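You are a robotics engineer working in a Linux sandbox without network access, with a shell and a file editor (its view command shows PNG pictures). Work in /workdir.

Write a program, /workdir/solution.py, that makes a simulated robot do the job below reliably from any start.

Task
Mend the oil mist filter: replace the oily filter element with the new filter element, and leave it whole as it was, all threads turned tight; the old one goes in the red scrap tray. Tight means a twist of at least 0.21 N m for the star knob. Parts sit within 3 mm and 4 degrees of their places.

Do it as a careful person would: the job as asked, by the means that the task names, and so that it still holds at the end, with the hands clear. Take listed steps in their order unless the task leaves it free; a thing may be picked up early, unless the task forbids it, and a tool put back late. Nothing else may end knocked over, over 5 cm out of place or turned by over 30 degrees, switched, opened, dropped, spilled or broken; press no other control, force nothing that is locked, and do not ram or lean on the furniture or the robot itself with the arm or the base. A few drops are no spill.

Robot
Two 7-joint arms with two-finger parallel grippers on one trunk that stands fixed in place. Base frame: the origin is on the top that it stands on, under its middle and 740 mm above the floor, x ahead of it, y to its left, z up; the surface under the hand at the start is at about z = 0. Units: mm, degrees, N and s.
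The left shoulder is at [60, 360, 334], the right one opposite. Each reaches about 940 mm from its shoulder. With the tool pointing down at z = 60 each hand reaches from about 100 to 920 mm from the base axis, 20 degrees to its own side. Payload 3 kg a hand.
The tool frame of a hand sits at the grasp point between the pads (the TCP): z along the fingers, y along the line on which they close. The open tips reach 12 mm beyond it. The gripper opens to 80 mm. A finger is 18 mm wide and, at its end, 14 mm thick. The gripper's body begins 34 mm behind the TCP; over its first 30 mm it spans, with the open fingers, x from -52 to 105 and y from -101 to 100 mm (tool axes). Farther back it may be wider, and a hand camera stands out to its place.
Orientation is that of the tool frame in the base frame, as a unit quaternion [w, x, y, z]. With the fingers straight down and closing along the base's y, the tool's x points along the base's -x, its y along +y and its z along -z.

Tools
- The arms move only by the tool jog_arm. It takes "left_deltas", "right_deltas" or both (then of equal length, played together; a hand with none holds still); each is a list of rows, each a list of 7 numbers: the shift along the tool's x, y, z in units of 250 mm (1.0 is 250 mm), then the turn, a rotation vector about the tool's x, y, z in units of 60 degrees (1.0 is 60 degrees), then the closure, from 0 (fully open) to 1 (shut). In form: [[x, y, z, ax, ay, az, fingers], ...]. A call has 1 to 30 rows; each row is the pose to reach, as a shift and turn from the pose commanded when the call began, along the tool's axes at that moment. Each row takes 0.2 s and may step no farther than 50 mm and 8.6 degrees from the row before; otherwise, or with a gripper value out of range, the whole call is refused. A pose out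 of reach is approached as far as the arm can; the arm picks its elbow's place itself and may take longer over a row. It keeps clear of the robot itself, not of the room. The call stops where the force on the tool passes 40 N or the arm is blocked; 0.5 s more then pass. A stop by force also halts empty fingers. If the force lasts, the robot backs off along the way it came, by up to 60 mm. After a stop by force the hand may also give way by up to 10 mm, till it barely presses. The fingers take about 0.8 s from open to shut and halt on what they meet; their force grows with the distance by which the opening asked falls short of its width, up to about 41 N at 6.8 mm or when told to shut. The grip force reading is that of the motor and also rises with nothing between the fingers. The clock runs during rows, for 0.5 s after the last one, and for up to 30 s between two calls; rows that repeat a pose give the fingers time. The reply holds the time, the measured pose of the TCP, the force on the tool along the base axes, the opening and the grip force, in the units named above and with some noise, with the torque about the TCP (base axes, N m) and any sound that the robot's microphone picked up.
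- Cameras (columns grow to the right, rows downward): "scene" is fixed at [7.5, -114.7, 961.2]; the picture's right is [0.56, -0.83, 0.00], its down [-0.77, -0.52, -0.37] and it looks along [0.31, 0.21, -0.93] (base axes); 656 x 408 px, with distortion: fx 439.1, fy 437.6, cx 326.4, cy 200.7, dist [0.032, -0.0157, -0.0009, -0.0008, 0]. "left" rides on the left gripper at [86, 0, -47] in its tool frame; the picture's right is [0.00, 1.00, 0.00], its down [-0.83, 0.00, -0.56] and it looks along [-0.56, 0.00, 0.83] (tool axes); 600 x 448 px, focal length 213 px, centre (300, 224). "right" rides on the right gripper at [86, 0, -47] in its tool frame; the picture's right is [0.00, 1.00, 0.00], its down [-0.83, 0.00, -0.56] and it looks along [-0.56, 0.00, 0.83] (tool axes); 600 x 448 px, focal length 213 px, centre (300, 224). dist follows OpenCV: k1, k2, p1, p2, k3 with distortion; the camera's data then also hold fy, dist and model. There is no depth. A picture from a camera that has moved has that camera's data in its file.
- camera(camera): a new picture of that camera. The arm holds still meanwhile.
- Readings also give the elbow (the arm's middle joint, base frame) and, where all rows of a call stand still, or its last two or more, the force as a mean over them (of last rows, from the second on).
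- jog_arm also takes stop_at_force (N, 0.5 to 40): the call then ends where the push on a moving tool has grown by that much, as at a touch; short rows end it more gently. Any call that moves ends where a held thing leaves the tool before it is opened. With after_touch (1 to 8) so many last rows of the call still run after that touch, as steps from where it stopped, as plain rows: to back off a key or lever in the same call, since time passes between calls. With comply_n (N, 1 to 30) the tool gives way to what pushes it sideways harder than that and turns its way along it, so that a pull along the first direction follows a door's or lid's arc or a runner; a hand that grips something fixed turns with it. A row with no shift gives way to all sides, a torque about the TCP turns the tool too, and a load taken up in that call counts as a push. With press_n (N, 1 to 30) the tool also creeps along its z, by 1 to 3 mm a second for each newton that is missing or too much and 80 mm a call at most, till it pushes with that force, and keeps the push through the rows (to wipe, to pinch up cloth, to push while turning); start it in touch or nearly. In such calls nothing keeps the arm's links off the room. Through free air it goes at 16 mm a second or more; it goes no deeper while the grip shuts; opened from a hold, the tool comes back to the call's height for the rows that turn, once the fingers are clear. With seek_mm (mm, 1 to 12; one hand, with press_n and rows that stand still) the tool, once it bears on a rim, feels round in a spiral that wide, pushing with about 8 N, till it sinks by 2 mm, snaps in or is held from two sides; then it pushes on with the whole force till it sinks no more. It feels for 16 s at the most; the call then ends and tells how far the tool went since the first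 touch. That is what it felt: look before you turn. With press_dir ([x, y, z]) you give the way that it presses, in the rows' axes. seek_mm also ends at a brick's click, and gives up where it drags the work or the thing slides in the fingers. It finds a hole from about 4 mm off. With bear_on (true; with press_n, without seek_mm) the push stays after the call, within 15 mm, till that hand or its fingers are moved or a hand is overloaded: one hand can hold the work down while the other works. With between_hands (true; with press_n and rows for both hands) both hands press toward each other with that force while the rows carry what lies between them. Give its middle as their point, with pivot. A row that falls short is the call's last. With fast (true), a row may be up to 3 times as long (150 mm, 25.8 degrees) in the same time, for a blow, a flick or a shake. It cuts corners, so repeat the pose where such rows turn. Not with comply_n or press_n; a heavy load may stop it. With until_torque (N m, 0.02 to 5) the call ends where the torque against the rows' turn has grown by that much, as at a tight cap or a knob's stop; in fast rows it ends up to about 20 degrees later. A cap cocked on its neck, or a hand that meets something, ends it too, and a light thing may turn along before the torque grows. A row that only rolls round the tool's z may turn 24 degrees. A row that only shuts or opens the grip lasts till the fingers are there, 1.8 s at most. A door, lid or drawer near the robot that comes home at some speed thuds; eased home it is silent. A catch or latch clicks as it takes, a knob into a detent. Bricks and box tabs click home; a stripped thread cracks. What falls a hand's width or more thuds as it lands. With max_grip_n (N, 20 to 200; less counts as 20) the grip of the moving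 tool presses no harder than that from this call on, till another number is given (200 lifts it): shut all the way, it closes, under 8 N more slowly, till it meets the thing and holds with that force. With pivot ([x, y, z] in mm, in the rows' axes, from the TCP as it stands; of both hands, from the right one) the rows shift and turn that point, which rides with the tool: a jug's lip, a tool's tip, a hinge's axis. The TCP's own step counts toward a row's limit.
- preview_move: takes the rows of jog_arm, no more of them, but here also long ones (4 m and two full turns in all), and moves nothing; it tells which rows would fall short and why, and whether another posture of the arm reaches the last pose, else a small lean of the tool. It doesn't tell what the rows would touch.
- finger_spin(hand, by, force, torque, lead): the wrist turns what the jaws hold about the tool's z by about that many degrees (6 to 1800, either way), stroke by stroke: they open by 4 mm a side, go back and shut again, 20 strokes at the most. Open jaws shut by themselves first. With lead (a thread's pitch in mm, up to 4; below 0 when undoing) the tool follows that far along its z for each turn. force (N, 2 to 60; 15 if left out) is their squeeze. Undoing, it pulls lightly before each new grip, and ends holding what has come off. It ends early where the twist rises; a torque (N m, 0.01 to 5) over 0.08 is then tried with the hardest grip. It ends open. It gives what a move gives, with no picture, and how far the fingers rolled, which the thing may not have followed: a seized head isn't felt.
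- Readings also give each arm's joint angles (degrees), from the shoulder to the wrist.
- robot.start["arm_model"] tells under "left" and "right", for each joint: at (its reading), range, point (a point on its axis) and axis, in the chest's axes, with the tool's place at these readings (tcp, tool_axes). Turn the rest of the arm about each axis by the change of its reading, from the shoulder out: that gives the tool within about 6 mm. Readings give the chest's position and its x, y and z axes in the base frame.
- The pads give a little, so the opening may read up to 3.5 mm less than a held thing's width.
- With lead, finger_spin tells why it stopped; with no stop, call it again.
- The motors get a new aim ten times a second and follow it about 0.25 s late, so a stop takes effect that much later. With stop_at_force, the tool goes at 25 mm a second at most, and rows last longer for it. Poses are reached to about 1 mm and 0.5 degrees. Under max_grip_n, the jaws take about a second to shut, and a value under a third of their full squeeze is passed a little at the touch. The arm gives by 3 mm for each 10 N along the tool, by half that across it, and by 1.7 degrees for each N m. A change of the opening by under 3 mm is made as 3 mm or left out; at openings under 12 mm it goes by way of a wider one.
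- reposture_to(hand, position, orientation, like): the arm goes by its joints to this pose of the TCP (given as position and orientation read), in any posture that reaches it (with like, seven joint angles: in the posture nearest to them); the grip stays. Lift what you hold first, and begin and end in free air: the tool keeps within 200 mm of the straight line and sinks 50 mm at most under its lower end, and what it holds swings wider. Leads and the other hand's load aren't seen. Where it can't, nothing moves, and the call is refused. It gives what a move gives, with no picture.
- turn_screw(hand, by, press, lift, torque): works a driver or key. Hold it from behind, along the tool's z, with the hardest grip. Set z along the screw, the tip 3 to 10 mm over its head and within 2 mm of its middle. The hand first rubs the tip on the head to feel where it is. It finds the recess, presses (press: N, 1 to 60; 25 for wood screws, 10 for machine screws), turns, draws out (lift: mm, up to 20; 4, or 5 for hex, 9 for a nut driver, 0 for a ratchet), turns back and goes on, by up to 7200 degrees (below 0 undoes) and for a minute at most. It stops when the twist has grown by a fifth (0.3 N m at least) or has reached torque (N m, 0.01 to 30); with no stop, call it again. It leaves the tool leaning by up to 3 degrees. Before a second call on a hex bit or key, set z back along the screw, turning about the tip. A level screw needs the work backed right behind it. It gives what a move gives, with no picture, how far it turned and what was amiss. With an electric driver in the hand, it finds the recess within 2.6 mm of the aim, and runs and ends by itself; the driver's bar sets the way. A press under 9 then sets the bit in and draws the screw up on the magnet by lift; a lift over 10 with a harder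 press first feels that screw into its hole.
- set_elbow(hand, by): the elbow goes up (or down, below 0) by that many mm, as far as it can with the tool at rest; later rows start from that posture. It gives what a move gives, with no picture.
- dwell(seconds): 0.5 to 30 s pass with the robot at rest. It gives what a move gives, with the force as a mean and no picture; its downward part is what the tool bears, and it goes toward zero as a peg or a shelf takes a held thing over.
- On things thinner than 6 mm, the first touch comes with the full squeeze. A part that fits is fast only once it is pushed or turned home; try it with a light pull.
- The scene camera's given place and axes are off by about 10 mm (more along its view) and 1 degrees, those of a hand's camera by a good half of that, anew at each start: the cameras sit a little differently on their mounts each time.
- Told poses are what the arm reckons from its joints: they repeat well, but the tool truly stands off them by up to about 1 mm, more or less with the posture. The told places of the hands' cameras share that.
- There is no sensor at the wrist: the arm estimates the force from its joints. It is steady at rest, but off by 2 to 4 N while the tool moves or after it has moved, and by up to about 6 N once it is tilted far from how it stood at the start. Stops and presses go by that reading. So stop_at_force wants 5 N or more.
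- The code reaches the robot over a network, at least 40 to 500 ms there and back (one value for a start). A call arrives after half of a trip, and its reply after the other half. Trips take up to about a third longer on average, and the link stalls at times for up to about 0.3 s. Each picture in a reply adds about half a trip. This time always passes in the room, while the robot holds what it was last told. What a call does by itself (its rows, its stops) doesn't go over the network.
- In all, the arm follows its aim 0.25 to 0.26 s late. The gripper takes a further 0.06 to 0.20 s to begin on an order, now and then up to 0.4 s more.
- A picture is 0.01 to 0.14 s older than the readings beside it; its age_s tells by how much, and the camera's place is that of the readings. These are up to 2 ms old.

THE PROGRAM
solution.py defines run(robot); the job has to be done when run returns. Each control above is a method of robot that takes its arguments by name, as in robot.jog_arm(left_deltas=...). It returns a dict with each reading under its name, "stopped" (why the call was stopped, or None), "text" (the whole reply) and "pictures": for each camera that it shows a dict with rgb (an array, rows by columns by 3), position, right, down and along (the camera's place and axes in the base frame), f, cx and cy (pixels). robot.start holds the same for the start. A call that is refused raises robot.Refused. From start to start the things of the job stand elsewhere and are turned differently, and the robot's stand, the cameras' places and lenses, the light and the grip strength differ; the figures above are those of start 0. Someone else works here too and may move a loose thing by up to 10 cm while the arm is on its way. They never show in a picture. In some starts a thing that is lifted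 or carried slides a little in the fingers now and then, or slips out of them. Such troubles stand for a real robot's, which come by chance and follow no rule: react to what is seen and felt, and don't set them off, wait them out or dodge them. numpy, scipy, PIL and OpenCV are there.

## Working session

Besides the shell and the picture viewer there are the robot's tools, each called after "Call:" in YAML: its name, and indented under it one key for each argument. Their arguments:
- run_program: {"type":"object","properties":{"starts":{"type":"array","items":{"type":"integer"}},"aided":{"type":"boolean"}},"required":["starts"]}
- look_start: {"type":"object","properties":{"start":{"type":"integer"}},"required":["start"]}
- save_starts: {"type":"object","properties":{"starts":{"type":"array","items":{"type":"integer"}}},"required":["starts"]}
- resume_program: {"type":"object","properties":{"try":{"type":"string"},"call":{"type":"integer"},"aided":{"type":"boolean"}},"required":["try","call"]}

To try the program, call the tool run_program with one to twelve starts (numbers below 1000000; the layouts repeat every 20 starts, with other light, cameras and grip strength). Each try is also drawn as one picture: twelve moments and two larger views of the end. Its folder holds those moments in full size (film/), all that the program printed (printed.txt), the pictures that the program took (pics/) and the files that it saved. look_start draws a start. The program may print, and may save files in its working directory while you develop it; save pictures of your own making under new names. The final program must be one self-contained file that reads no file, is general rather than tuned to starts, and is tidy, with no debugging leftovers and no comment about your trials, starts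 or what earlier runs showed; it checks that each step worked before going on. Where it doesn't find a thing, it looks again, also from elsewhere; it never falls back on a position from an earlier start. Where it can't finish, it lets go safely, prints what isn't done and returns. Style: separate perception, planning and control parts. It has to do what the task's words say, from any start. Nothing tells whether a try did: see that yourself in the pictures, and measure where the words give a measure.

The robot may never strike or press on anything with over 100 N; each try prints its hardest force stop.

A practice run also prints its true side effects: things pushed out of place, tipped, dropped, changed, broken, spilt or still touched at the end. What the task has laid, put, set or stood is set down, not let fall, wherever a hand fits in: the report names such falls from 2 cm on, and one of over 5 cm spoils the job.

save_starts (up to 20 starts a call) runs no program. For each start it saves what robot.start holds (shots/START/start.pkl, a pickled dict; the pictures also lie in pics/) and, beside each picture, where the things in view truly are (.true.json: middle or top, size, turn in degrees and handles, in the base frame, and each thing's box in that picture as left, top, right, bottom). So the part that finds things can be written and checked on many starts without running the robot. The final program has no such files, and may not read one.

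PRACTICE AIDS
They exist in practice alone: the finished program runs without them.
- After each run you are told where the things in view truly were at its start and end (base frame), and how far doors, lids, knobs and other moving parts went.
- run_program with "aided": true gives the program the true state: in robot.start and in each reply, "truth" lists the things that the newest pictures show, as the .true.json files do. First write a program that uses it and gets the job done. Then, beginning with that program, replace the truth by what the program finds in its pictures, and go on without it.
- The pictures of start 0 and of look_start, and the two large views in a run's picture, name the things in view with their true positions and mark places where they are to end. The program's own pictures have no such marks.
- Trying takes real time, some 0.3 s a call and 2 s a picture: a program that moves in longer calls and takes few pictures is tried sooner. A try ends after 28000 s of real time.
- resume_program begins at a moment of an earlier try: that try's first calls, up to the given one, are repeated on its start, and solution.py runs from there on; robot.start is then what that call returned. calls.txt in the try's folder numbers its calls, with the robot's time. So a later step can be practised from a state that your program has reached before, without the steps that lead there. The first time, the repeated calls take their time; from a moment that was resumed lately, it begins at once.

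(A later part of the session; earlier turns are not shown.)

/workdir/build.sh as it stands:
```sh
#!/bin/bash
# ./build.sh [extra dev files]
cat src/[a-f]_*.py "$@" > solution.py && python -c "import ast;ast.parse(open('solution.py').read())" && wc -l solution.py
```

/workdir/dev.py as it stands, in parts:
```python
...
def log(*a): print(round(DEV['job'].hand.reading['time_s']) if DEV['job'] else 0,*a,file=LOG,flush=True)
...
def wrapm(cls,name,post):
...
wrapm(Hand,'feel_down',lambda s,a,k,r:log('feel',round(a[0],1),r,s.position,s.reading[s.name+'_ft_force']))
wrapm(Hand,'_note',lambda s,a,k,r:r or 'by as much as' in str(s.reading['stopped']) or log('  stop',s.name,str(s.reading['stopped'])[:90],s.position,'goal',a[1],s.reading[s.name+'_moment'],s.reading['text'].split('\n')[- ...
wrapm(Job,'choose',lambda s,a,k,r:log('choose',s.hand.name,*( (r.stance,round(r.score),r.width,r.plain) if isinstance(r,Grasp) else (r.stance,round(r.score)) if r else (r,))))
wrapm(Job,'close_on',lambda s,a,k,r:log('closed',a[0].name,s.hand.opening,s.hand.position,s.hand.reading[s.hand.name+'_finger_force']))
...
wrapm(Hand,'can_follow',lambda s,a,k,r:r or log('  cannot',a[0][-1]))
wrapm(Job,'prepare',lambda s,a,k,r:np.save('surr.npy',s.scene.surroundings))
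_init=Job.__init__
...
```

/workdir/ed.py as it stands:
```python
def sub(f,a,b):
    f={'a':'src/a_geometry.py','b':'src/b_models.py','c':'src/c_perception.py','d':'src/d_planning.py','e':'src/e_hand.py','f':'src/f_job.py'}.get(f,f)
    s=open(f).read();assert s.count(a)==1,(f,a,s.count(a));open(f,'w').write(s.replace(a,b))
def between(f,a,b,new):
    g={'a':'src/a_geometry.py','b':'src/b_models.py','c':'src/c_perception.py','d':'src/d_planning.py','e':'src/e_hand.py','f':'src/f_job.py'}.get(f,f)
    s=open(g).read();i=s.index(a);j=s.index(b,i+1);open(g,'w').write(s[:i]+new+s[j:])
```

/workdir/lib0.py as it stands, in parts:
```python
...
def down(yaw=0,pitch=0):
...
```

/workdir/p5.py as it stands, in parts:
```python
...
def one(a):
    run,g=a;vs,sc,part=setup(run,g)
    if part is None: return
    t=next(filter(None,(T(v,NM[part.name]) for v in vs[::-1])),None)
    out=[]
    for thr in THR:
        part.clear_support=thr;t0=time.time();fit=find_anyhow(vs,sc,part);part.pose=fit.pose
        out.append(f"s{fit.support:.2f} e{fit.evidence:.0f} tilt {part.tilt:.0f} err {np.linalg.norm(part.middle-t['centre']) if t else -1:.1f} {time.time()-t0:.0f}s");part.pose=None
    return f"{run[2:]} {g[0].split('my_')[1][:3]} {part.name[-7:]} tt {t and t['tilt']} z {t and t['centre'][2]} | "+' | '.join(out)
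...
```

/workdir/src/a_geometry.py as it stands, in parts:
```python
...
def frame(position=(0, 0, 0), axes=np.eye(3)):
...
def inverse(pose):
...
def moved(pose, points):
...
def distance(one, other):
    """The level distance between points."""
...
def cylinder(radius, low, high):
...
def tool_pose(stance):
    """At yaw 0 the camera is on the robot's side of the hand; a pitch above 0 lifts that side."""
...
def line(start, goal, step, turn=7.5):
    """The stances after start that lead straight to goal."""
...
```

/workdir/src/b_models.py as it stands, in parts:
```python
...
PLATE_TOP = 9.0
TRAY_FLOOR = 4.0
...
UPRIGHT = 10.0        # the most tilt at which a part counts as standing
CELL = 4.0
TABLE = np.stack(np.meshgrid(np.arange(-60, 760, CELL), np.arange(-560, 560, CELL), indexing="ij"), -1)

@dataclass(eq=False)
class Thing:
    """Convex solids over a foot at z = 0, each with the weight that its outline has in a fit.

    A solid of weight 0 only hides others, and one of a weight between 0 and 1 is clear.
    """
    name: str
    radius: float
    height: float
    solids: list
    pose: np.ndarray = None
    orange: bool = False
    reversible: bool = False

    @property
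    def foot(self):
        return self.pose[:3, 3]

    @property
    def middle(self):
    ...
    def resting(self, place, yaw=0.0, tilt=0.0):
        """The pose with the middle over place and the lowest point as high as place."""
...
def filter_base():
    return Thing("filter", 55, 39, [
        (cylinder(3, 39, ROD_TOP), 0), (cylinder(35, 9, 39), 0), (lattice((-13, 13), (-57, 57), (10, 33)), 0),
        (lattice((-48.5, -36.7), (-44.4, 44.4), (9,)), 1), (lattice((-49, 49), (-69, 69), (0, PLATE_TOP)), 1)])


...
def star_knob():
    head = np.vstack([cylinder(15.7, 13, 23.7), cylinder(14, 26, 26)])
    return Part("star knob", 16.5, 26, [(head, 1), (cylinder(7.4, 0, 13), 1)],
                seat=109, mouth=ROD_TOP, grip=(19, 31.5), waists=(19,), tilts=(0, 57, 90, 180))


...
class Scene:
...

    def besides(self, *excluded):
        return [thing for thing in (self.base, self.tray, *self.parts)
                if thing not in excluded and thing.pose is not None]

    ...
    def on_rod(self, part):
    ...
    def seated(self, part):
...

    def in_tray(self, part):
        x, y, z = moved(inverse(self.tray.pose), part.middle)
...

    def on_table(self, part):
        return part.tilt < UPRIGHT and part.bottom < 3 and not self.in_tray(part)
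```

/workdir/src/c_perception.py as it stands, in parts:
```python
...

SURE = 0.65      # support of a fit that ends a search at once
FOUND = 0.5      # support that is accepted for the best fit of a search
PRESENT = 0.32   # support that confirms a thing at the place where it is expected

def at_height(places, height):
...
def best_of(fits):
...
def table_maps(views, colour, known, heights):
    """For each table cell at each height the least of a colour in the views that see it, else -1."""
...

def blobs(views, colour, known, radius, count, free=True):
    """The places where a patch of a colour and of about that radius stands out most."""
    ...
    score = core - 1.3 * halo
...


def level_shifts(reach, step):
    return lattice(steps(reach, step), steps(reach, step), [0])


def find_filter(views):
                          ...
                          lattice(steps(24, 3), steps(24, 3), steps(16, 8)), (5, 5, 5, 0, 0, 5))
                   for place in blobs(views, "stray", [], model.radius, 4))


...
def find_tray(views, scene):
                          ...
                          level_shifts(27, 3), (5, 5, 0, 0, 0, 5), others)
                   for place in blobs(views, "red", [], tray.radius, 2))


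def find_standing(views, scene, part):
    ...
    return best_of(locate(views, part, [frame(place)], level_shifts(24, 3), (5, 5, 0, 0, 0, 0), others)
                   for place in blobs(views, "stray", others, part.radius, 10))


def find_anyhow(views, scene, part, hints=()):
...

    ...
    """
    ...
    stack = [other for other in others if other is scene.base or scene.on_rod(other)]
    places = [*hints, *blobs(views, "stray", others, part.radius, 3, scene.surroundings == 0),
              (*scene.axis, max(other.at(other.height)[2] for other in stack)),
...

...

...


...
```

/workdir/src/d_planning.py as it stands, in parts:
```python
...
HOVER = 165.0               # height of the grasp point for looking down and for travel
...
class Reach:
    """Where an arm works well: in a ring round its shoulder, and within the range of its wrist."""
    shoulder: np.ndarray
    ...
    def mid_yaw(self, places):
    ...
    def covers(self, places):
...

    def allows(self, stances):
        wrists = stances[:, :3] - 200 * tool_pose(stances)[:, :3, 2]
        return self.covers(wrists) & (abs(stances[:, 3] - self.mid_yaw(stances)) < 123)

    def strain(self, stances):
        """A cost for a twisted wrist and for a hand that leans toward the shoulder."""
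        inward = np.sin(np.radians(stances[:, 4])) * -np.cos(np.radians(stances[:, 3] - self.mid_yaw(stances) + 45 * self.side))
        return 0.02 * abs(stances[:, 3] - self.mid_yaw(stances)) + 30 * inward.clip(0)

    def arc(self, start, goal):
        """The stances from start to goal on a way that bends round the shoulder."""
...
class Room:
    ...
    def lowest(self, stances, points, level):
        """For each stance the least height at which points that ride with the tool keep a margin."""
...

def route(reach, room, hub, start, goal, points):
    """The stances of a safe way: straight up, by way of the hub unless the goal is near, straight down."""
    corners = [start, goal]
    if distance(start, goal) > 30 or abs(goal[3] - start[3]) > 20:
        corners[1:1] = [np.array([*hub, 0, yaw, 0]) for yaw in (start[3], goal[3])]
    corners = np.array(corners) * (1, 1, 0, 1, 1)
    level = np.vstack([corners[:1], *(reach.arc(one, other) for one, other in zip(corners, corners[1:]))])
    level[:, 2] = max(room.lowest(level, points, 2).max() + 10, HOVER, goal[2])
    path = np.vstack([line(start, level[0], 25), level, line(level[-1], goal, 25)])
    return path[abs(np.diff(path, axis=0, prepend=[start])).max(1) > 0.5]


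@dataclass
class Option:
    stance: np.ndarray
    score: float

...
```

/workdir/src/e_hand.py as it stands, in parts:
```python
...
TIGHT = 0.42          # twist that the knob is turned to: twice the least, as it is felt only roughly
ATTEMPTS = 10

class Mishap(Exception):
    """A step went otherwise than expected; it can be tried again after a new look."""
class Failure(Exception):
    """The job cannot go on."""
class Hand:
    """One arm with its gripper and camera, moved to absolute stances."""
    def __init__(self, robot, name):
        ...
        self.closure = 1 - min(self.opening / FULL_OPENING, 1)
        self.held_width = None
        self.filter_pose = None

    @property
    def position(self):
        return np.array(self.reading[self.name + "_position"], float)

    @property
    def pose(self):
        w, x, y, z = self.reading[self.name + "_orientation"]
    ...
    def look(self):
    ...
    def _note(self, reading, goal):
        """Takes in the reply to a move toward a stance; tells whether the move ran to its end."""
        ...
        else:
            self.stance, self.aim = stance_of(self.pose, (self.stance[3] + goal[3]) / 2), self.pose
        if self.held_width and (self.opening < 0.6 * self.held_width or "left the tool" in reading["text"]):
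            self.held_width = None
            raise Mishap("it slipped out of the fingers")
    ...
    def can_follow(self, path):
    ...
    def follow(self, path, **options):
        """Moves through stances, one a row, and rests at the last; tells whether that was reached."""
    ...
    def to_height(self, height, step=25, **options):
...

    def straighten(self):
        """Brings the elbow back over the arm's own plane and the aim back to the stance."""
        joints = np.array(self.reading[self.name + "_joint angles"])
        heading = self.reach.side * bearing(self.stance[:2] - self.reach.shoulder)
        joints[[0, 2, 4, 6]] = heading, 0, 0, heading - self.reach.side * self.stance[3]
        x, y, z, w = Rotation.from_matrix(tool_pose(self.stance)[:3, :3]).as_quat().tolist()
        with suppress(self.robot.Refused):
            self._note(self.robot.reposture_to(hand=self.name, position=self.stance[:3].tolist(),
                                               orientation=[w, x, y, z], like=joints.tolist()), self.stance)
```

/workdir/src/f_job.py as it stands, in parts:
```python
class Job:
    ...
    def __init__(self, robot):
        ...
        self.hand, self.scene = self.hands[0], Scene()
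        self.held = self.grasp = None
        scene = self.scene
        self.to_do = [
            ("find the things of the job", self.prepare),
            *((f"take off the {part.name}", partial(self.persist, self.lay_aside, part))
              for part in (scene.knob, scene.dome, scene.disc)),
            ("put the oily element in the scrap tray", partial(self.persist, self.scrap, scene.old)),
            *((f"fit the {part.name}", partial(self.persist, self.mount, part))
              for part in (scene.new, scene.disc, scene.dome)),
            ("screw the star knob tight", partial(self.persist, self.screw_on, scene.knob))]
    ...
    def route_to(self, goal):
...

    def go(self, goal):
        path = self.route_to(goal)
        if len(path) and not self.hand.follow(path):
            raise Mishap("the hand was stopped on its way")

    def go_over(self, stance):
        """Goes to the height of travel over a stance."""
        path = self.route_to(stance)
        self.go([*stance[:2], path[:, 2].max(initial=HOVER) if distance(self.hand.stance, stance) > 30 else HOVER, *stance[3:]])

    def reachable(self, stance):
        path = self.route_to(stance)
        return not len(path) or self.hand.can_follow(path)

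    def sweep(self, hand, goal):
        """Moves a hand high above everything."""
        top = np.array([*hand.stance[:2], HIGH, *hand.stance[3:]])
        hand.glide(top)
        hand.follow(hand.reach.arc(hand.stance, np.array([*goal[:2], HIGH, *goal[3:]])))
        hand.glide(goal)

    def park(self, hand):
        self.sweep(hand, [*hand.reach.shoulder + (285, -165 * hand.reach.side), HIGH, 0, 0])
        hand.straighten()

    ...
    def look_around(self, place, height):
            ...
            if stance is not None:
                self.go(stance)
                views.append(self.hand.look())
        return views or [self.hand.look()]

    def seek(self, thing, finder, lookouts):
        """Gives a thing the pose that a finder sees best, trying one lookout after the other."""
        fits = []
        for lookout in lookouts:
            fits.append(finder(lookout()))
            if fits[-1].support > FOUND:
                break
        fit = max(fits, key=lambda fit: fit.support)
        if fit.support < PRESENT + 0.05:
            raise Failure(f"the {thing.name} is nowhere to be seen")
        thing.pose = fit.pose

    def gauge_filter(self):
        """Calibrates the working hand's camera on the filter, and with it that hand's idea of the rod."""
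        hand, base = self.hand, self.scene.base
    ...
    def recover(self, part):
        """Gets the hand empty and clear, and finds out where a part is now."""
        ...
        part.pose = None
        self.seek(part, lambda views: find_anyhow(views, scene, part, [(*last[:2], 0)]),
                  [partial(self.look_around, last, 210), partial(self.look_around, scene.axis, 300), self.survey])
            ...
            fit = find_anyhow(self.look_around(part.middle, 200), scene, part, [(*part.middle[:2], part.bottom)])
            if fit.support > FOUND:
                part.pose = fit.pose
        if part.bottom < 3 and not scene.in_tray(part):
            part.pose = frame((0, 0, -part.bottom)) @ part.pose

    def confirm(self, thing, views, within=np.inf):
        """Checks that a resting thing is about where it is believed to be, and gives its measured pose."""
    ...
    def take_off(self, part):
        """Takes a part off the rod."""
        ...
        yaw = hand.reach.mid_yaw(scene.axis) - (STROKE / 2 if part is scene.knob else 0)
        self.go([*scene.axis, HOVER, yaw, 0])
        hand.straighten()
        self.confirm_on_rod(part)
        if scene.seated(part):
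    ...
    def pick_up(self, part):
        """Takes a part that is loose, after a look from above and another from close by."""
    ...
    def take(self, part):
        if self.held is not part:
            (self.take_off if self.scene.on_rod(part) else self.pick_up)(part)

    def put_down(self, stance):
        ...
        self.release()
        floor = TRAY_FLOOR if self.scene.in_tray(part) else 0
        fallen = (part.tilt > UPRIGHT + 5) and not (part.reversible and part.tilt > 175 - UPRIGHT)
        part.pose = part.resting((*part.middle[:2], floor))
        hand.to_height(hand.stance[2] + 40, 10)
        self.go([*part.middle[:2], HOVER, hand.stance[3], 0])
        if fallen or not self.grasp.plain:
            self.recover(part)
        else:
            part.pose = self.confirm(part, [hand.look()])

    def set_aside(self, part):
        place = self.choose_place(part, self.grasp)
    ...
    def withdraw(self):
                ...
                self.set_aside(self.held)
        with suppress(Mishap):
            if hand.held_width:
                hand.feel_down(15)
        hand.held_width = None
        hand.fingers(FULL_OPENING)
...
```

View /workdir/v/a.png

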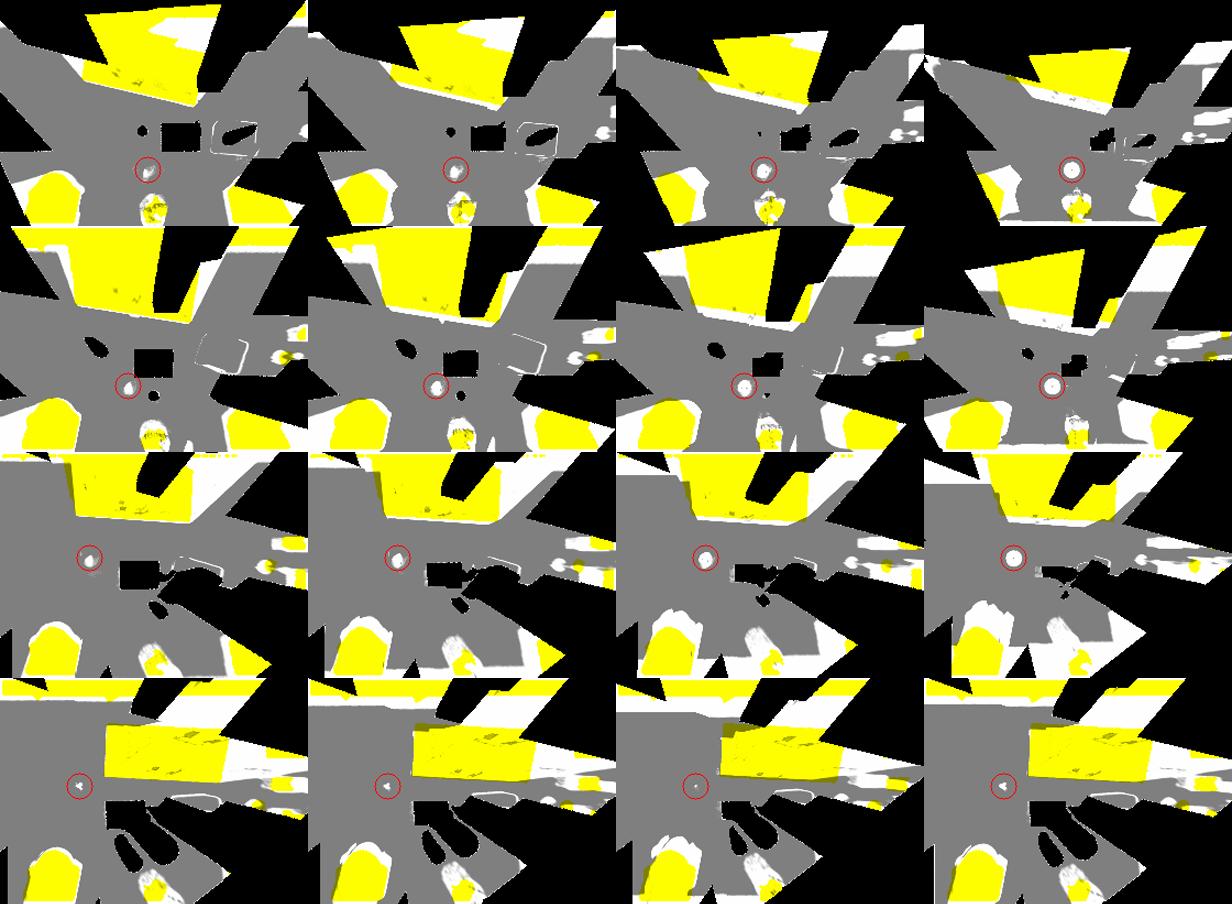

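```bash
cd /workdir && python - <<'E'
from ed import *
between('c','def blobs(','def level_shifts','''def blobs(views, colour, known, thing, count, free=True):
    """The places where a patch of a colour and of about a thing's size stands out most."""
    marks = table_maps(views, colour, known, [12, min(thing.height - 2, 74)]).clip(0) * free
    core, halo = (ndimage.gaussian_filter(marks, share * thing.radius / CELL, axes=(1, 2)) for share in (0.6, 1.5))
    score = (core - 1.3 * halo).max(0)
    peaks = (score == ndimage.maximum_filter(score, int(2 * thing.radius / CELL))) & (score > 0.04)
    return at_height(TABLE[peaks][np.argsort(-score[peaks])][:count], 0)


''')
sub('c','blobs(views, "stray", [], model.radius, 4)','blobs(views, "stray", [], model, 4)')
sub('c','blobs(views, "red", [], tray.radius, 2)','blobs(views, "red", [], tray, 2)')
sub('c','blobs(views, "stray", others, part.radius, 10)','blobs(views, "stray", others, part, 10, scene.workplace)')
sub('c','blobs(views, "stray", others, part.radius, 3, scene.surroundings == 0)','blobs(views, "stray", others, part, 6, scene.workplace)')
sub('c','part.clear_support','part.clear')
sub('b','''    def besides(''','''    @property
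    def workplace(self):
        """The cells of the table on which a loose part is looked for."""
        return (distance(TABLE, self.axis) < 400) & ~ndimage.binary_dilation(self.surroundings > 0, iterations=3)

    def besides(''')
sub('b','''    orange: bool = False''','''    clear: float = 0.62   # support of a fit that leaves no doubt about it
    orange: bool = False''')
sub('b',"(cylinder(7.4, 0, 13), 1)],\n","(cylinder(7.4, 0, 13), 1)], clear=0.5,\n")
sub('b',"(0, PLATE_TOP)), 1)])","(0, PLATE_TOP)), 1)],\n        clear=0.55)")
sub('c','''SURE = 0.65      # support of a fit that ends a search at once
FOUND = 0.5      # support that is accepted for the best fit of a search
''','')
between('f','    def seek(','    def gauge_filter','''    def seek(self, thing, finder, lookouts):
        """Gives a thing the pose that a finder sees best, trying one lookout after the other."""
        fits = []
        for lookout in lookouts:
            fits.append(finder(lookout()))
            if fits[-1].support > thing.clear:
                break
        else:
            fits.append(best_of(fits))
        if fits[-1].support < thing.clear - 0.15:
            raise Failure(f"the {thing.name} is nowhere to be seen")
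        thing.pose = fits[-1].pose

''')
sub('f','if fit.support > FOUND:','if fit.support > part.clear:')
# routes
between('d','def route(','@dataclass\nclass Option','''def route(reach, room, hub, start, goal, points):
    """The stances of a safe way: straight up, by way of the hub unless the goal is near, straight down."""
    corners = [start, goal]
    if distance(start, goal) > 30 or abs(goal[3] - start[3]) > 20:
        corners[1:1] = [np.array([*hub, 0, yaw, 0]) for yaw in (start[3], goal[3])]
    corners = np.array(corners) * (1, 1, 0, 1, 1)
    way = np.vstack([corners[:1], *(reach.arc(one, other) for one, other in zip(corners, corners[1:]))])
    least = np.maximum(room.lowest(way, points, 2) + 10, HOVER)
    least[[0, -1]] = np.maximum(least[[0, -1]], (start[2], goal[2]))
    rows_apart = abs(np.subtract.outer(range(len(way)), range(len(way))))
    way[:, 2] = (least - 20 * (rows_apart - 1).clip(0)).max(1)
    path = np.vstack([line(start, way[0], 25), way, line(way[-1], goal, 25)])
    return path[abs(np.diff(path, axis=0, prepend=[start])).max(1) > 0.5]


''')
between('d','    def allows(','    def strain(','''    def allows(self, stances):
        wrists = stances[:, :3] - 200 * tool_pose(stances)[:, :3, 2]
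        apart = distance(wrists, self.shoulder * (1, -1)) > 225
        return self.covers(wrists) & apart & (abs(stances[:, 3] - self.mid_yaw(stances)) < 123)

''')
sub('d','''"""Where an arm works well: in a ring round its shoulder, and within the range of its wrist."""''','''"""Where an arm works well: in a ring round its shoulder, off the other one, and within its wrist's range."""''')
sub('d','''        inward = np.sin(np.radians(stances[:, 4])) * -np.cos(np.radians(stances[:, 3] - self.mid_yaw(stances) + 45 * self.side))
        return 0.02 * abs(stances[:, 3] - self.mid_yaw(stances)) + 30 * inward.clip(0)''','''        twist = stances[:, 3] - self.mid_yaw(stances)
        inward = np.sin(np.radians(stances[:, 4])) * -np.cos(np.radians(twist + 45 * self.side))
        return 0.02 * abs(twist) + 30 * inward.clip(0)''')
between('f','    def go(self','    def sweep(','''    def go(self, goal):
        hand = self.hand
        for _ in range(2):
            path = self.route_to(goal)
            arrived = not len(path) or hand.follow(path)
            if hand.reading["stopped"]:
                break
            hand.straighten()
            if arrived:
                return
        self.blocked.append((hand, np.array(goal)))
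        raise Mishap("the hand was stopped on its way")

    def go_over(self, stance):
        self.go([*stance[:2], max(HOVER, stance[2] + 60), *stance[3:]])

    def reachable(self, stance):
        if any(hand is self.hand and distance(goal, stance) < 20 and abs(goal[3] - stance[3]) < 20
               for hand, goal in self.blocked):
            return False
        path = self.route_to(stance)
        return not len(path) or self.hand.can_follow(path)

''')
sub('f',"        self.held = self.grasp = None\n","        self.held = self.grasp = None\n        self.blocked = []\n")
s=open('src/e_hand.py').read();s=s[:s.index('    def straighten(')]+'''    def straighten(self):
        """Swings the elbow back over the arm's own plane, by steps so small that the tool keeps its place."""
        x, y, z, w = Rotation.from_matrix(tool_pose(self.stance)[:3, :3]).as_quat().tolist()
        with suppress(self.robot.Refused):
            for _ in range(8):
                joints = np.array(self.reading[self.name + "_joint angles"])
                if abs(joints[2]) < 18 and not self.jolted:
                    break
                joints[[0, 2]] += np.clip(joints[2], -15, 15) * np.array([1, -1])
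                self.jolted = False
                self._note(self.robot.reposture_to(hand=self.name, position=self.stance[:3].tolist(),
                                                   orientation=[w, x, y, z], like=joints.tolist()), self.stance)
'''
open('src/e_hand.py','w').write(s)
sub('e',"        self.held_width = None\n        self.filter_pose = None\n","        self.held_width = None\n        self.jolted = True    # since a stop, the aim is known only roughly\n        self.filter_pose = None\n")
sub('e',"/ 2), self.pose\n","/ 2), self.pose\n            self.jolted = True\n")
sub('f',"""        self.go([*scene.axis, HOVER, yaw, 0])
        hand.straighten()
""","""        self.go([*scene.axis, HOVER, yaw, 0])
""")
sub('f',"""                self.go(stance)
                views.append(self.hand.look())
""","""                with suppress(Mishap):
                    self.go(stance)
                views.append(self.hand.look())
""")
between('f',"        hand.to_height(hand.stance[2] + 40, 10)\n        self.go([*part.middle","    def set_aside","""        hand.to_height(hand.stance[2] + 40, 10)
        if self.grasp.plain:
            self.go_over(stance)
            part.pose = self.confirm(part, [hand.look()])
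        else:
            self.recover(part)

""")
sub('f',"""        fallen = (part.tilt > UPRIGHT + 5) and not (part.reversible and part.tilt > 175 - UPRIGHT)
""","")
sub('f',"""        if self.held is not part:
            (self.take_off if self.scene.on_rod(part) else self.pick_up)(part)
""","""        scene = self.scene
        if self.held is part:
            return
        if scene.seated(part) or (part is scene.knob and scene.on_rod(part)):
            self.take_off(part)
        else:
            self.pick_up(part)
""")
sub('e','ATTEMPTS = 10','ATTEMPTS = 14')
sub('dev.py',"s.reading['text'].split('\\n')[-1][:120] if not s.reading['stopped'] else ''","[l[40:170] for l in s.reading['text'].split('\\n') if 'out of reach' in l]")
sub('dev.py',"wrapm(Job,'prepare'","""_st=Hand.straighten
def st(s):
    j=s.reading[s.name+'_joint angles'][2];t=s.reading['time_s'];_st(s)
    if abs(j)>18: log('straighten',j,s.reading[s.name+'_joint angles'][2],round(s.reading['time_s']-t))
Hand.straighten=st
wrapm(Job,'prepare'""")
sub('p5.py',"part.clear_support=thr;","")
E
OMP_NUM_THREADS=1 timeout 570 python p5.py | awk '{e=$(NF-1); if (e>2.5 || /start5/) print}' | head -40
```

```text
5_start14 013 element tt 0 z 28.0 | s0.80 e143 tilt 0 err 3.2 5s
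6_start3 032 element tt 1 z 71.0 | s0.64 e113 tilt 0 err 4.3 5s
6_start5 022 dome tt 11 z 85.0 | s0.83 e212 tilt 10 err 0.5 24s
6_start5 025 dome tt 11 z 85.0 | s0.76 e130 tilt 11 err 0.7 19s
6_start5 030 dome tt 11 z 85.0 | s0.85 e222 tilt 11 err 0.6 26s
6_start5 034 dome tt 11 z 85.0 | s0.83 e211 tilt 10 err 0.4 26s
6_start5 037 dome tt 11 z 85.0 | s0.76 e129 tilt 11 err 0.6 19s
6_start5 042 dome tt 11 z 85.0 | s0.84 e221 tilt 10 err 0.5 29s
6_start5 046 dome tt 11 z 85.0 | s0.83 e210 tilt 10 err 0.2 28s
6_start5 049 dome tt 11 z 85.0 | s0.76 e129 tilt 11 err 0.4 22s
6_start5 054 dome tt 11 z 85.0 | s0.85 e222 tilt 10 err 0.4 27s
6_start5 058 dome tt 11 z 85.0 | s0.83 e211 tilt 10 err 0.1 28s
6_start5 061 dome tt 11 z 85.0 | s0.76 e129 tilt 11 err 0.7 22s
6_start5 066 dome tt 11 z 85.0 | s0.85 e224 tilt 10 err 0.3 27s
6_start5 070 dome tt 11 z 85.0 | s0.83 e212 tilt 10 err 0.1 28s
6_start5 073 dome tt 11 z 85.0 | s0.77 e131 tilt 11 err 0.6 20s
6_start7 039 element tt 90 z 26.0 | s0.70 e140 tilt 90 err 4.2 5s
```

```bash
cd /workdir && python - <<'E'
from ed import *
between('f','    def go(self','    def go_over(','''    def go(self, goal):
        """Goes to a stance in free air; an arm that falls short gets a second chance in a better posture."""
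        hand = self.hand
        for _ in range(2):
            path = self.route_to(goal)
            arrived = not len(path) or hand.follow(path)
            if not arrived and hand.reading["stopped"]:
                break
            hand.straighten()
            if arrived:
                return
        self.blocked.append((hand, np.array(goal)))
        raise Mishap("the hand was stopped on its way")

''')
between('b','    def in_tray(','    def on_table','''    def over_tray(self, place):
        x, y, _ = moved(inverse(self.tray.pose), place)
        return abs(x) < 55 and abs(y) < 45

    def grounded(self, place):
        """The point of the table or of the tray's floor that lies under a place."""
        return np.array([*place[:2], TRAY_FLOOR * self.over_tray(place)])

    def in_tray(self, part):
        return self.over_tray(part.middle) and part.middle[2] < 38

''')
sub('c','''*blobs(views, "stray", others, part, 6, scene.workplace),''','''*map(scene.grounded, blobs(views, "stray", others, part, 6, scene.workplace)),''')
sub('f','[(*last[:2], 0)]','[scene.grounded(last)]')
sub('f','''        floor = TRAY_FLOOR if self.scene.in_tray(part) else 0
        part.pose = part.resting((*part.middle[:2], floor))
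''','''        part.pose = part.resting(self.scene.grounded(part.middle))
''')
sub('f','''        if part.bottom < 3 and not scene.in_tray(part):
            part.pose = frame((0, 0, -part.bottom)) @ part.pose
''','')
E
./build.sh dev.py dev2.py
```

```text
1549 solution.py
```

Call:
run_program:
  starts: [13,1,3,5,8,9]
  aided: true

```text
start 13: the program ran to its end; ended at 1128 s after 549 calls; force stops 1, the hardest at 40 N; side effects: none; picture: runs/028_start13/film.png
truly, at the start (base frame, mm): new filter element middle [152.0, 116.0, 28.0], turned 7.0 degrees; filter dome middle [260.0, 100.0, 72.0], turned -90.0 degrees; star knob middle [260.0, 100.0, 122.0], turned -90.0 degrees; oily filter element middle [260.0, 100.0, 62.0], turned -90.0 degrees; tray top [272.0, -139.0, 4.0], turned -85.0 degrees; filter leaflet middle [483.0, -38.0, 133.0], turned -93.0 degrees
truly, at the end (base frame, mm): new filter element middle [261.0, 101.0, 62.0], turned -1.0 degrees; pressure disc middle [260.0, 100.0, 95.0], turned -76.0 degrees; filter dome middle [261.0, 101.0, 72.0], turned -177.0 degrees; star knob middle [260.0, 100.0, 122.0], turned -61.0 degrees; oily filter element middle [284.0, -128.0, 32.0], turned 177.0 degrees; tray top [272.0, -142.0, 4.0], turned -86.0 degrees; filter leaflet middle [483.0, -38.0, 133.0], turned -93.0 degrees; red scrap tray middle [272.0, -142.0, 14.0], turned -86.0 degrees
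DROP star knob lift [260. 100. 160.]
The star knob: x.
DROP dome lift [260. 100. 139.]
The dome: x.
DROP oily element go [265.  58. 194.]
The oily element: x.
DROP new element lift [152. 116.  95.]
The new element: x.
tighten -0.08 True
cpu 51

start 1: the program ran to its end; ended at 1173 s after 657 calls; force stops 2, the hardest at 40 N; side effects: none; picture: runs/028_start1/film.png
truly, at the start (base frame, mm): new filter element middle [197.0, 122.0, 28.0], turned 12.0 degrees; pressure disc middle [260.0, -100.0, 95.0], turned -90.0 degrees; filter dome middle [260.0, -100.0, 72.0], turned -90.0 degrees; star knob middle [260.0, -100.0, 122.0], turned -90.0 degrees; oily filter element middle [260.0, -100.0, 62.0], turned -90.0 degrees; filter leaflet middle [514.0, 33.0, 133.0], turned -103.0 degrees; red scrap tray middle [254.0, -282.0, 14.0], turned -95.0 degrees; yellow sensor middle [370.0, -632.0, 46.0], turned -90.0 degrees
truly, at the end (base frame, mm): new filter element middle [260.0, -99.0, 62.0], turned -10.0 degrees; pressure disc middle [261.0, -100.0, 95.0], turned 92.0 degrees; filter dome middle [260.0, -101.0, 72.0], turned -85.0 degrees; star knob middle [260.0, -100.0, 122.0], turned 16.0 degrees; oily filter element middle [269.0, -269.0, 32.0], turned -96.0 degrees; red scrap tray middle [254.0, -282.0, 14.0], turned -95.0 degrees; filter leaflet middle [514.0, 33.0, 133.0], turned -103.0 degrees
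DROP star knob lift [ 260. -100.  160.]
The star knob: x.
DROP pressure disc lift [ 260. -100.  144.]
The pressure disc: x.
DROP oily element lift [ 260. -100.  137.]
The oily element: x.
DROP new element lift [197. 122.  95.]
The new element: x.
The pressure disc: it is not where it was expected.
DROP dome lift [120. -19. 106.]
The dome: x.
DROP star knob go [ 260. -100.  164.]
The star knob: x.
tighten 0.03 True
cpu 65

start 3: the program ran to its end; ended at 1255 s after 686 calls; force stops 0; side effects: none; picture: runs/028_start3/film.png
truly, at the start (base frame, mm): new filter element middle [307.0, 195.0, 28.0], turned -139.0 degrees; pressure disc middle [260.0, 0.0, 95.0], turned -90.0 degrees; filter dome middle [260.0, 0.0, 72.0], turned -90.0 degrees; star knob middle [260.0, 0.0, 122.0], turned -90.0 degrees; oily filter element middle [260.0, 0.0, 62.0], turned -90.0 degrees; filter leaflet middle [535.0, 60.0, 133.0], turned -99.0 degrees; red scrap tray middle [296.0, -231.0, 14.0], turned -109.0 degrees; yellow sensor middle [370.0, -532.0, 46.0], turned -90.0 degrees; adapter flange middle [285.0, -475.0, 15.0], turned -90.0 degrees; sensor stand middle [370.0, -560.0, 11.0], turned -90.0 degrees
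truly, at the end (base frame, mm): new filter element middle [260.0, 0.0, 62.0], turned -39.0 degrees; pressure disc middle [260.0, 0.0, 95.0], turned -94.0 degrees; filter dome middle [260.0, 0.0, 72.0], turned -84.0 degrees; star knob middle [260.0, 0.0, 122.0], turned 74.0 degrees; oily filter element middle [296.0, -227.0, 32.0], turned -98.0 degrees; tray top [296.0, -231.0, 4.0], turned -109.0 degrees; filter leaflet middle [535.0, 60.0, 133.0], turned -99.0 degrees; red scrap tray middle [296.0, -231.0, 14.0], turned -109.0 degrees
DROP dome lift [260.   0. 139.]
The dome: x.
DROP dome go [157. 106. 164.]
The dome: x.
DROP oily element lift [258.   1. 127.]
The oily element: x.
DROP new element lift [306. 194.  94.]
The new element: x.
The new element: it is not where it was expected.
DROP star knob lift [141.   0.  59.]
The star knob: x.
DROP star knob go [260.  -0. 165.]
The star knob: x.
tighten 0.01 True
cpu 84

start 5: the program ran to its end; ended at 593 s after 286 calls; force stops 0; side effects: none; picture: runs/028_start5/film.png
truly, at the start (base frame, mm): new filter element middle [171.0, -122.0, 28.0], turned -160.0 degrees; pressure disc middle [310.0, -100.0, 95.0], turned -90.0 degrees; filter dome middle [310.0, -100.0, 72.0], turned -90.0 degrees; star knob middle [310.0, -100.0, 122.0], turned -90.0 degrees; oily filter element middle [310.0, -100.0, 62.0], turned -90.0 degrees; tray top [252.0, -298.0, 4.0], turned -80.0 degrees; filter leaflet middle [615.0, -125.0, 133.0], turned -93.0 degrees; yellow sensor middle [420.0, -632.0, 46.0], turned -90.0 degrees; adapter flange middle [335.0, -575.0, 15.0], turned -90.0 degrees; vent stopper middle [420.0, -692.0, 24.0], turned -90.0 degrees; sensor stand middle [420.0, -660.0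, 11.0], turned -90.0 degrees; centring ring middle [245.0, -580.0, 5.0], turned -90.0 degrees
truly, at the end (base frame, mm): new filter element middle [171.0, -122.0, 28.0], turned -160.0 degrees; pressure disc middle [438.0, -255.0, 10.0], turned -151.0 degrees; filter dome middle [190.0, 19.0, 38.0], turned 69.0 degrees; star knob middle [311.0, 40.0, 13.0], turned 73.0 degrees; oily filter element middle [309.0, -100.0, 62.0], turned -90.0 degrees; tray top [252.0, -298.0, 4.0], turned -80.0 degrees; filter leaflet middle [615.0, -125.0, 133.0], turned -93.0 degrees; red scrap tray middle [252.0, -298.0, 14.0], turned -80.0 degrees
DROP dome lift [ 310. -100.  139.]
The dome: x.
DROP pressure disc lift [ 310. -100.  153.]
The pressure disc: x.
The pressure disc: it slipped out of the fingers.
Stopped: the scrap tray is out of reach. Not done: put the oily element in the scrap tray; fit the new element; fit the pressure disc; fit the dome; screw the star knob tight.
cpu 62

start 8: the program ran to its end; ended at 851 s after 473 calls; force stops 0; side effects: none; picture: runs/028_start8/film.png
truly, at the start (base frame, mm): new filter element middle [352.0, 80.0, 28.0], turned -5.0 degrees; pressure disc middle [260.0, -50.0, 95.0], turned -90.0 degrees; filter dome middle [260.0, -50.0, 72.0], turned -90.0 degrees; star knob middle [260.0, -50.0, 122.0], turned -90.0 degrees; oily filter element middle [260.0, -50.0, 62.0], turned -90.0 degrees; tray top [240.0, -254.0, 4.0], turned -106.0 degrees; filter leaflet middle [543.0, -97.0, 133.0], turned -77.0 degrees; red scrap tray middle [240.0, -254.0, 14.0], turned -106.0 degrees; yellow sensor middle [370.0, -582.0, 46.0], turned -90.0 degrees
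truly, at the end (base frame, mm): new filter element middle [261.0, -50.0, 62.0], turned -97.0 degrees; pressure disc middle [260.0, -50.0, 95.0], turned -132.0 degrees; filter dome middle [260.0, -49.0, 72.0], turned 89.0 degrees; star knob middle [260.0, -50.0, 122.0], turned -105.0 degrees; oily filter element middle [261.0, -246.0, 32.0], turned -99.0 degrees; tray top [240.0, -254.0, 4.0], turned -106.0 degrees; filter leaflet middle [543.0, -97.0, 133.0], turned -77.0 degrees; red scrap tray middle [240.0, -254.0, 14.0], turned -106.0 degrees; yellow sensor middle [370.0, -582.0, 46.0], turned -90.0 degrees; vent stopper middle [370.0, -642.0, 24.0], turned -90.0 degrees; adapter flange middle [285.0, -525.0, 15.0], turned -90.0 degrees; sensor stand middle [370.0, -610.0, 11.0], turned -90.0 degrees; centring ring middle [195.0, -530.0, 5.0], turned -90.0 degrees
DROP pressure disc lift [261. -50. 153.]
The pressure disc: x.
DROP oily element lift [260. -49. 128.]
The oily element: x.
tighten 0.05 True
cpu 27

start 9: the program ran to its end; ended at 1057 s after 563 calls; force stops 0; side effects: none; picture: runs/028_start9/film.png
truly, at the start (base frame, mm): new filter element middle [178.0, 112.0, 28.0], turned 49.0 degrees; pressure disc middle [310.0, 100.0, 95.0], turned -90.0 degrees; filter dome middle [310.0, 100.0, 72.0], turned -90.0 degrees; star knob middle [310.0, 100.0, 122.0], turned -90.0 degrees; oily filter element middle [310.0, 100.0, 62.0], turned -90.0 degrees; tray top [225.0, -61.0, 4.0], turned -96.0 degrees; filter leaflet middle [581.0, 79.0, 133.0], turned -103.0 degrees; red scrap tray middle [225.0, -61.0, 14.0], turned -96.0 degrees
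truly, at the end (base frame, mm): new filter element middle [309.0, 101.0, 62.0], turned -47.0 degrees; pressure disc middle [310.0, 100.0, 95.0], turned -95.0 degrees; filter dome middle [309.0, 100.0, 72.0], turned -60.0 degrees; star knob middle [310.0, 100.0, 122.0], turned 114.0 degrees; oily filter element middle [219.0, -58.0, 32.0], turned -88.0 degrees; tray top [225.0, -61.0, 4.0], turned -96.0 degrees; filter leaflet middle [581.0, 79.0, 133.0], turned -103.0 degrees; red scrap tray middle [225.0, -61.0, 14.0], turned -96.0 degrees
DROP oily element lift [309. 100. 127.]
The oily element: x.
DROP new element lift [178. 112.  95.]
The new element: x.
The dome: it is not where it was expected.
DROP star knob lift [389. 241.  59.]
The star knob: x.
tighten -0.02 True
cpu 54
```

```bash
cd /workdir; wc -l src/*; cat lg.sh; ls
```

```text
   91 src/a_geometry.py
  182 src/b_models.py
  350 src/c_perception.py
  222 src/d_planning.py
  141 src/e_hand.py
  485 src/f_job.py
 1471 total
#!/bin/bash
# lg.sh run [from] [to]: compact log between times
grep -v "closed star\|calibrate\|^\[" runs/$1/log.txt | awk -v a=${2:-0} -v b=${3:-99999} '$1>=a && $1<=b' | sed 's/  */ /g; s/\[ /[/g; s/ \]/]/g; s/ tilt 0 / /; s/ tt 0//; s/ 0\.[01]s$//; s/pressure //; s/ element//' | cut -c1-230
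b4.py
build.sh
cal.pkl
cal2.pkl
cal3.pkl
dev.py
dev2.py
e1.py
e2.py
e3.py
e4.py
e5.py
ed.py
eng.py
g0.py
g1.py
lg.sh
lib0.py
mont.py
old_hand.py
p0.py
p1.py
p2.py
p3.py
p4.py
p5.py
pics
q1.py
q2.py
q3.py
q4.py
runs
shots
solution.py
src
start0
t1.py
t2.py
t3.py
t4.py
v
x1.py
```

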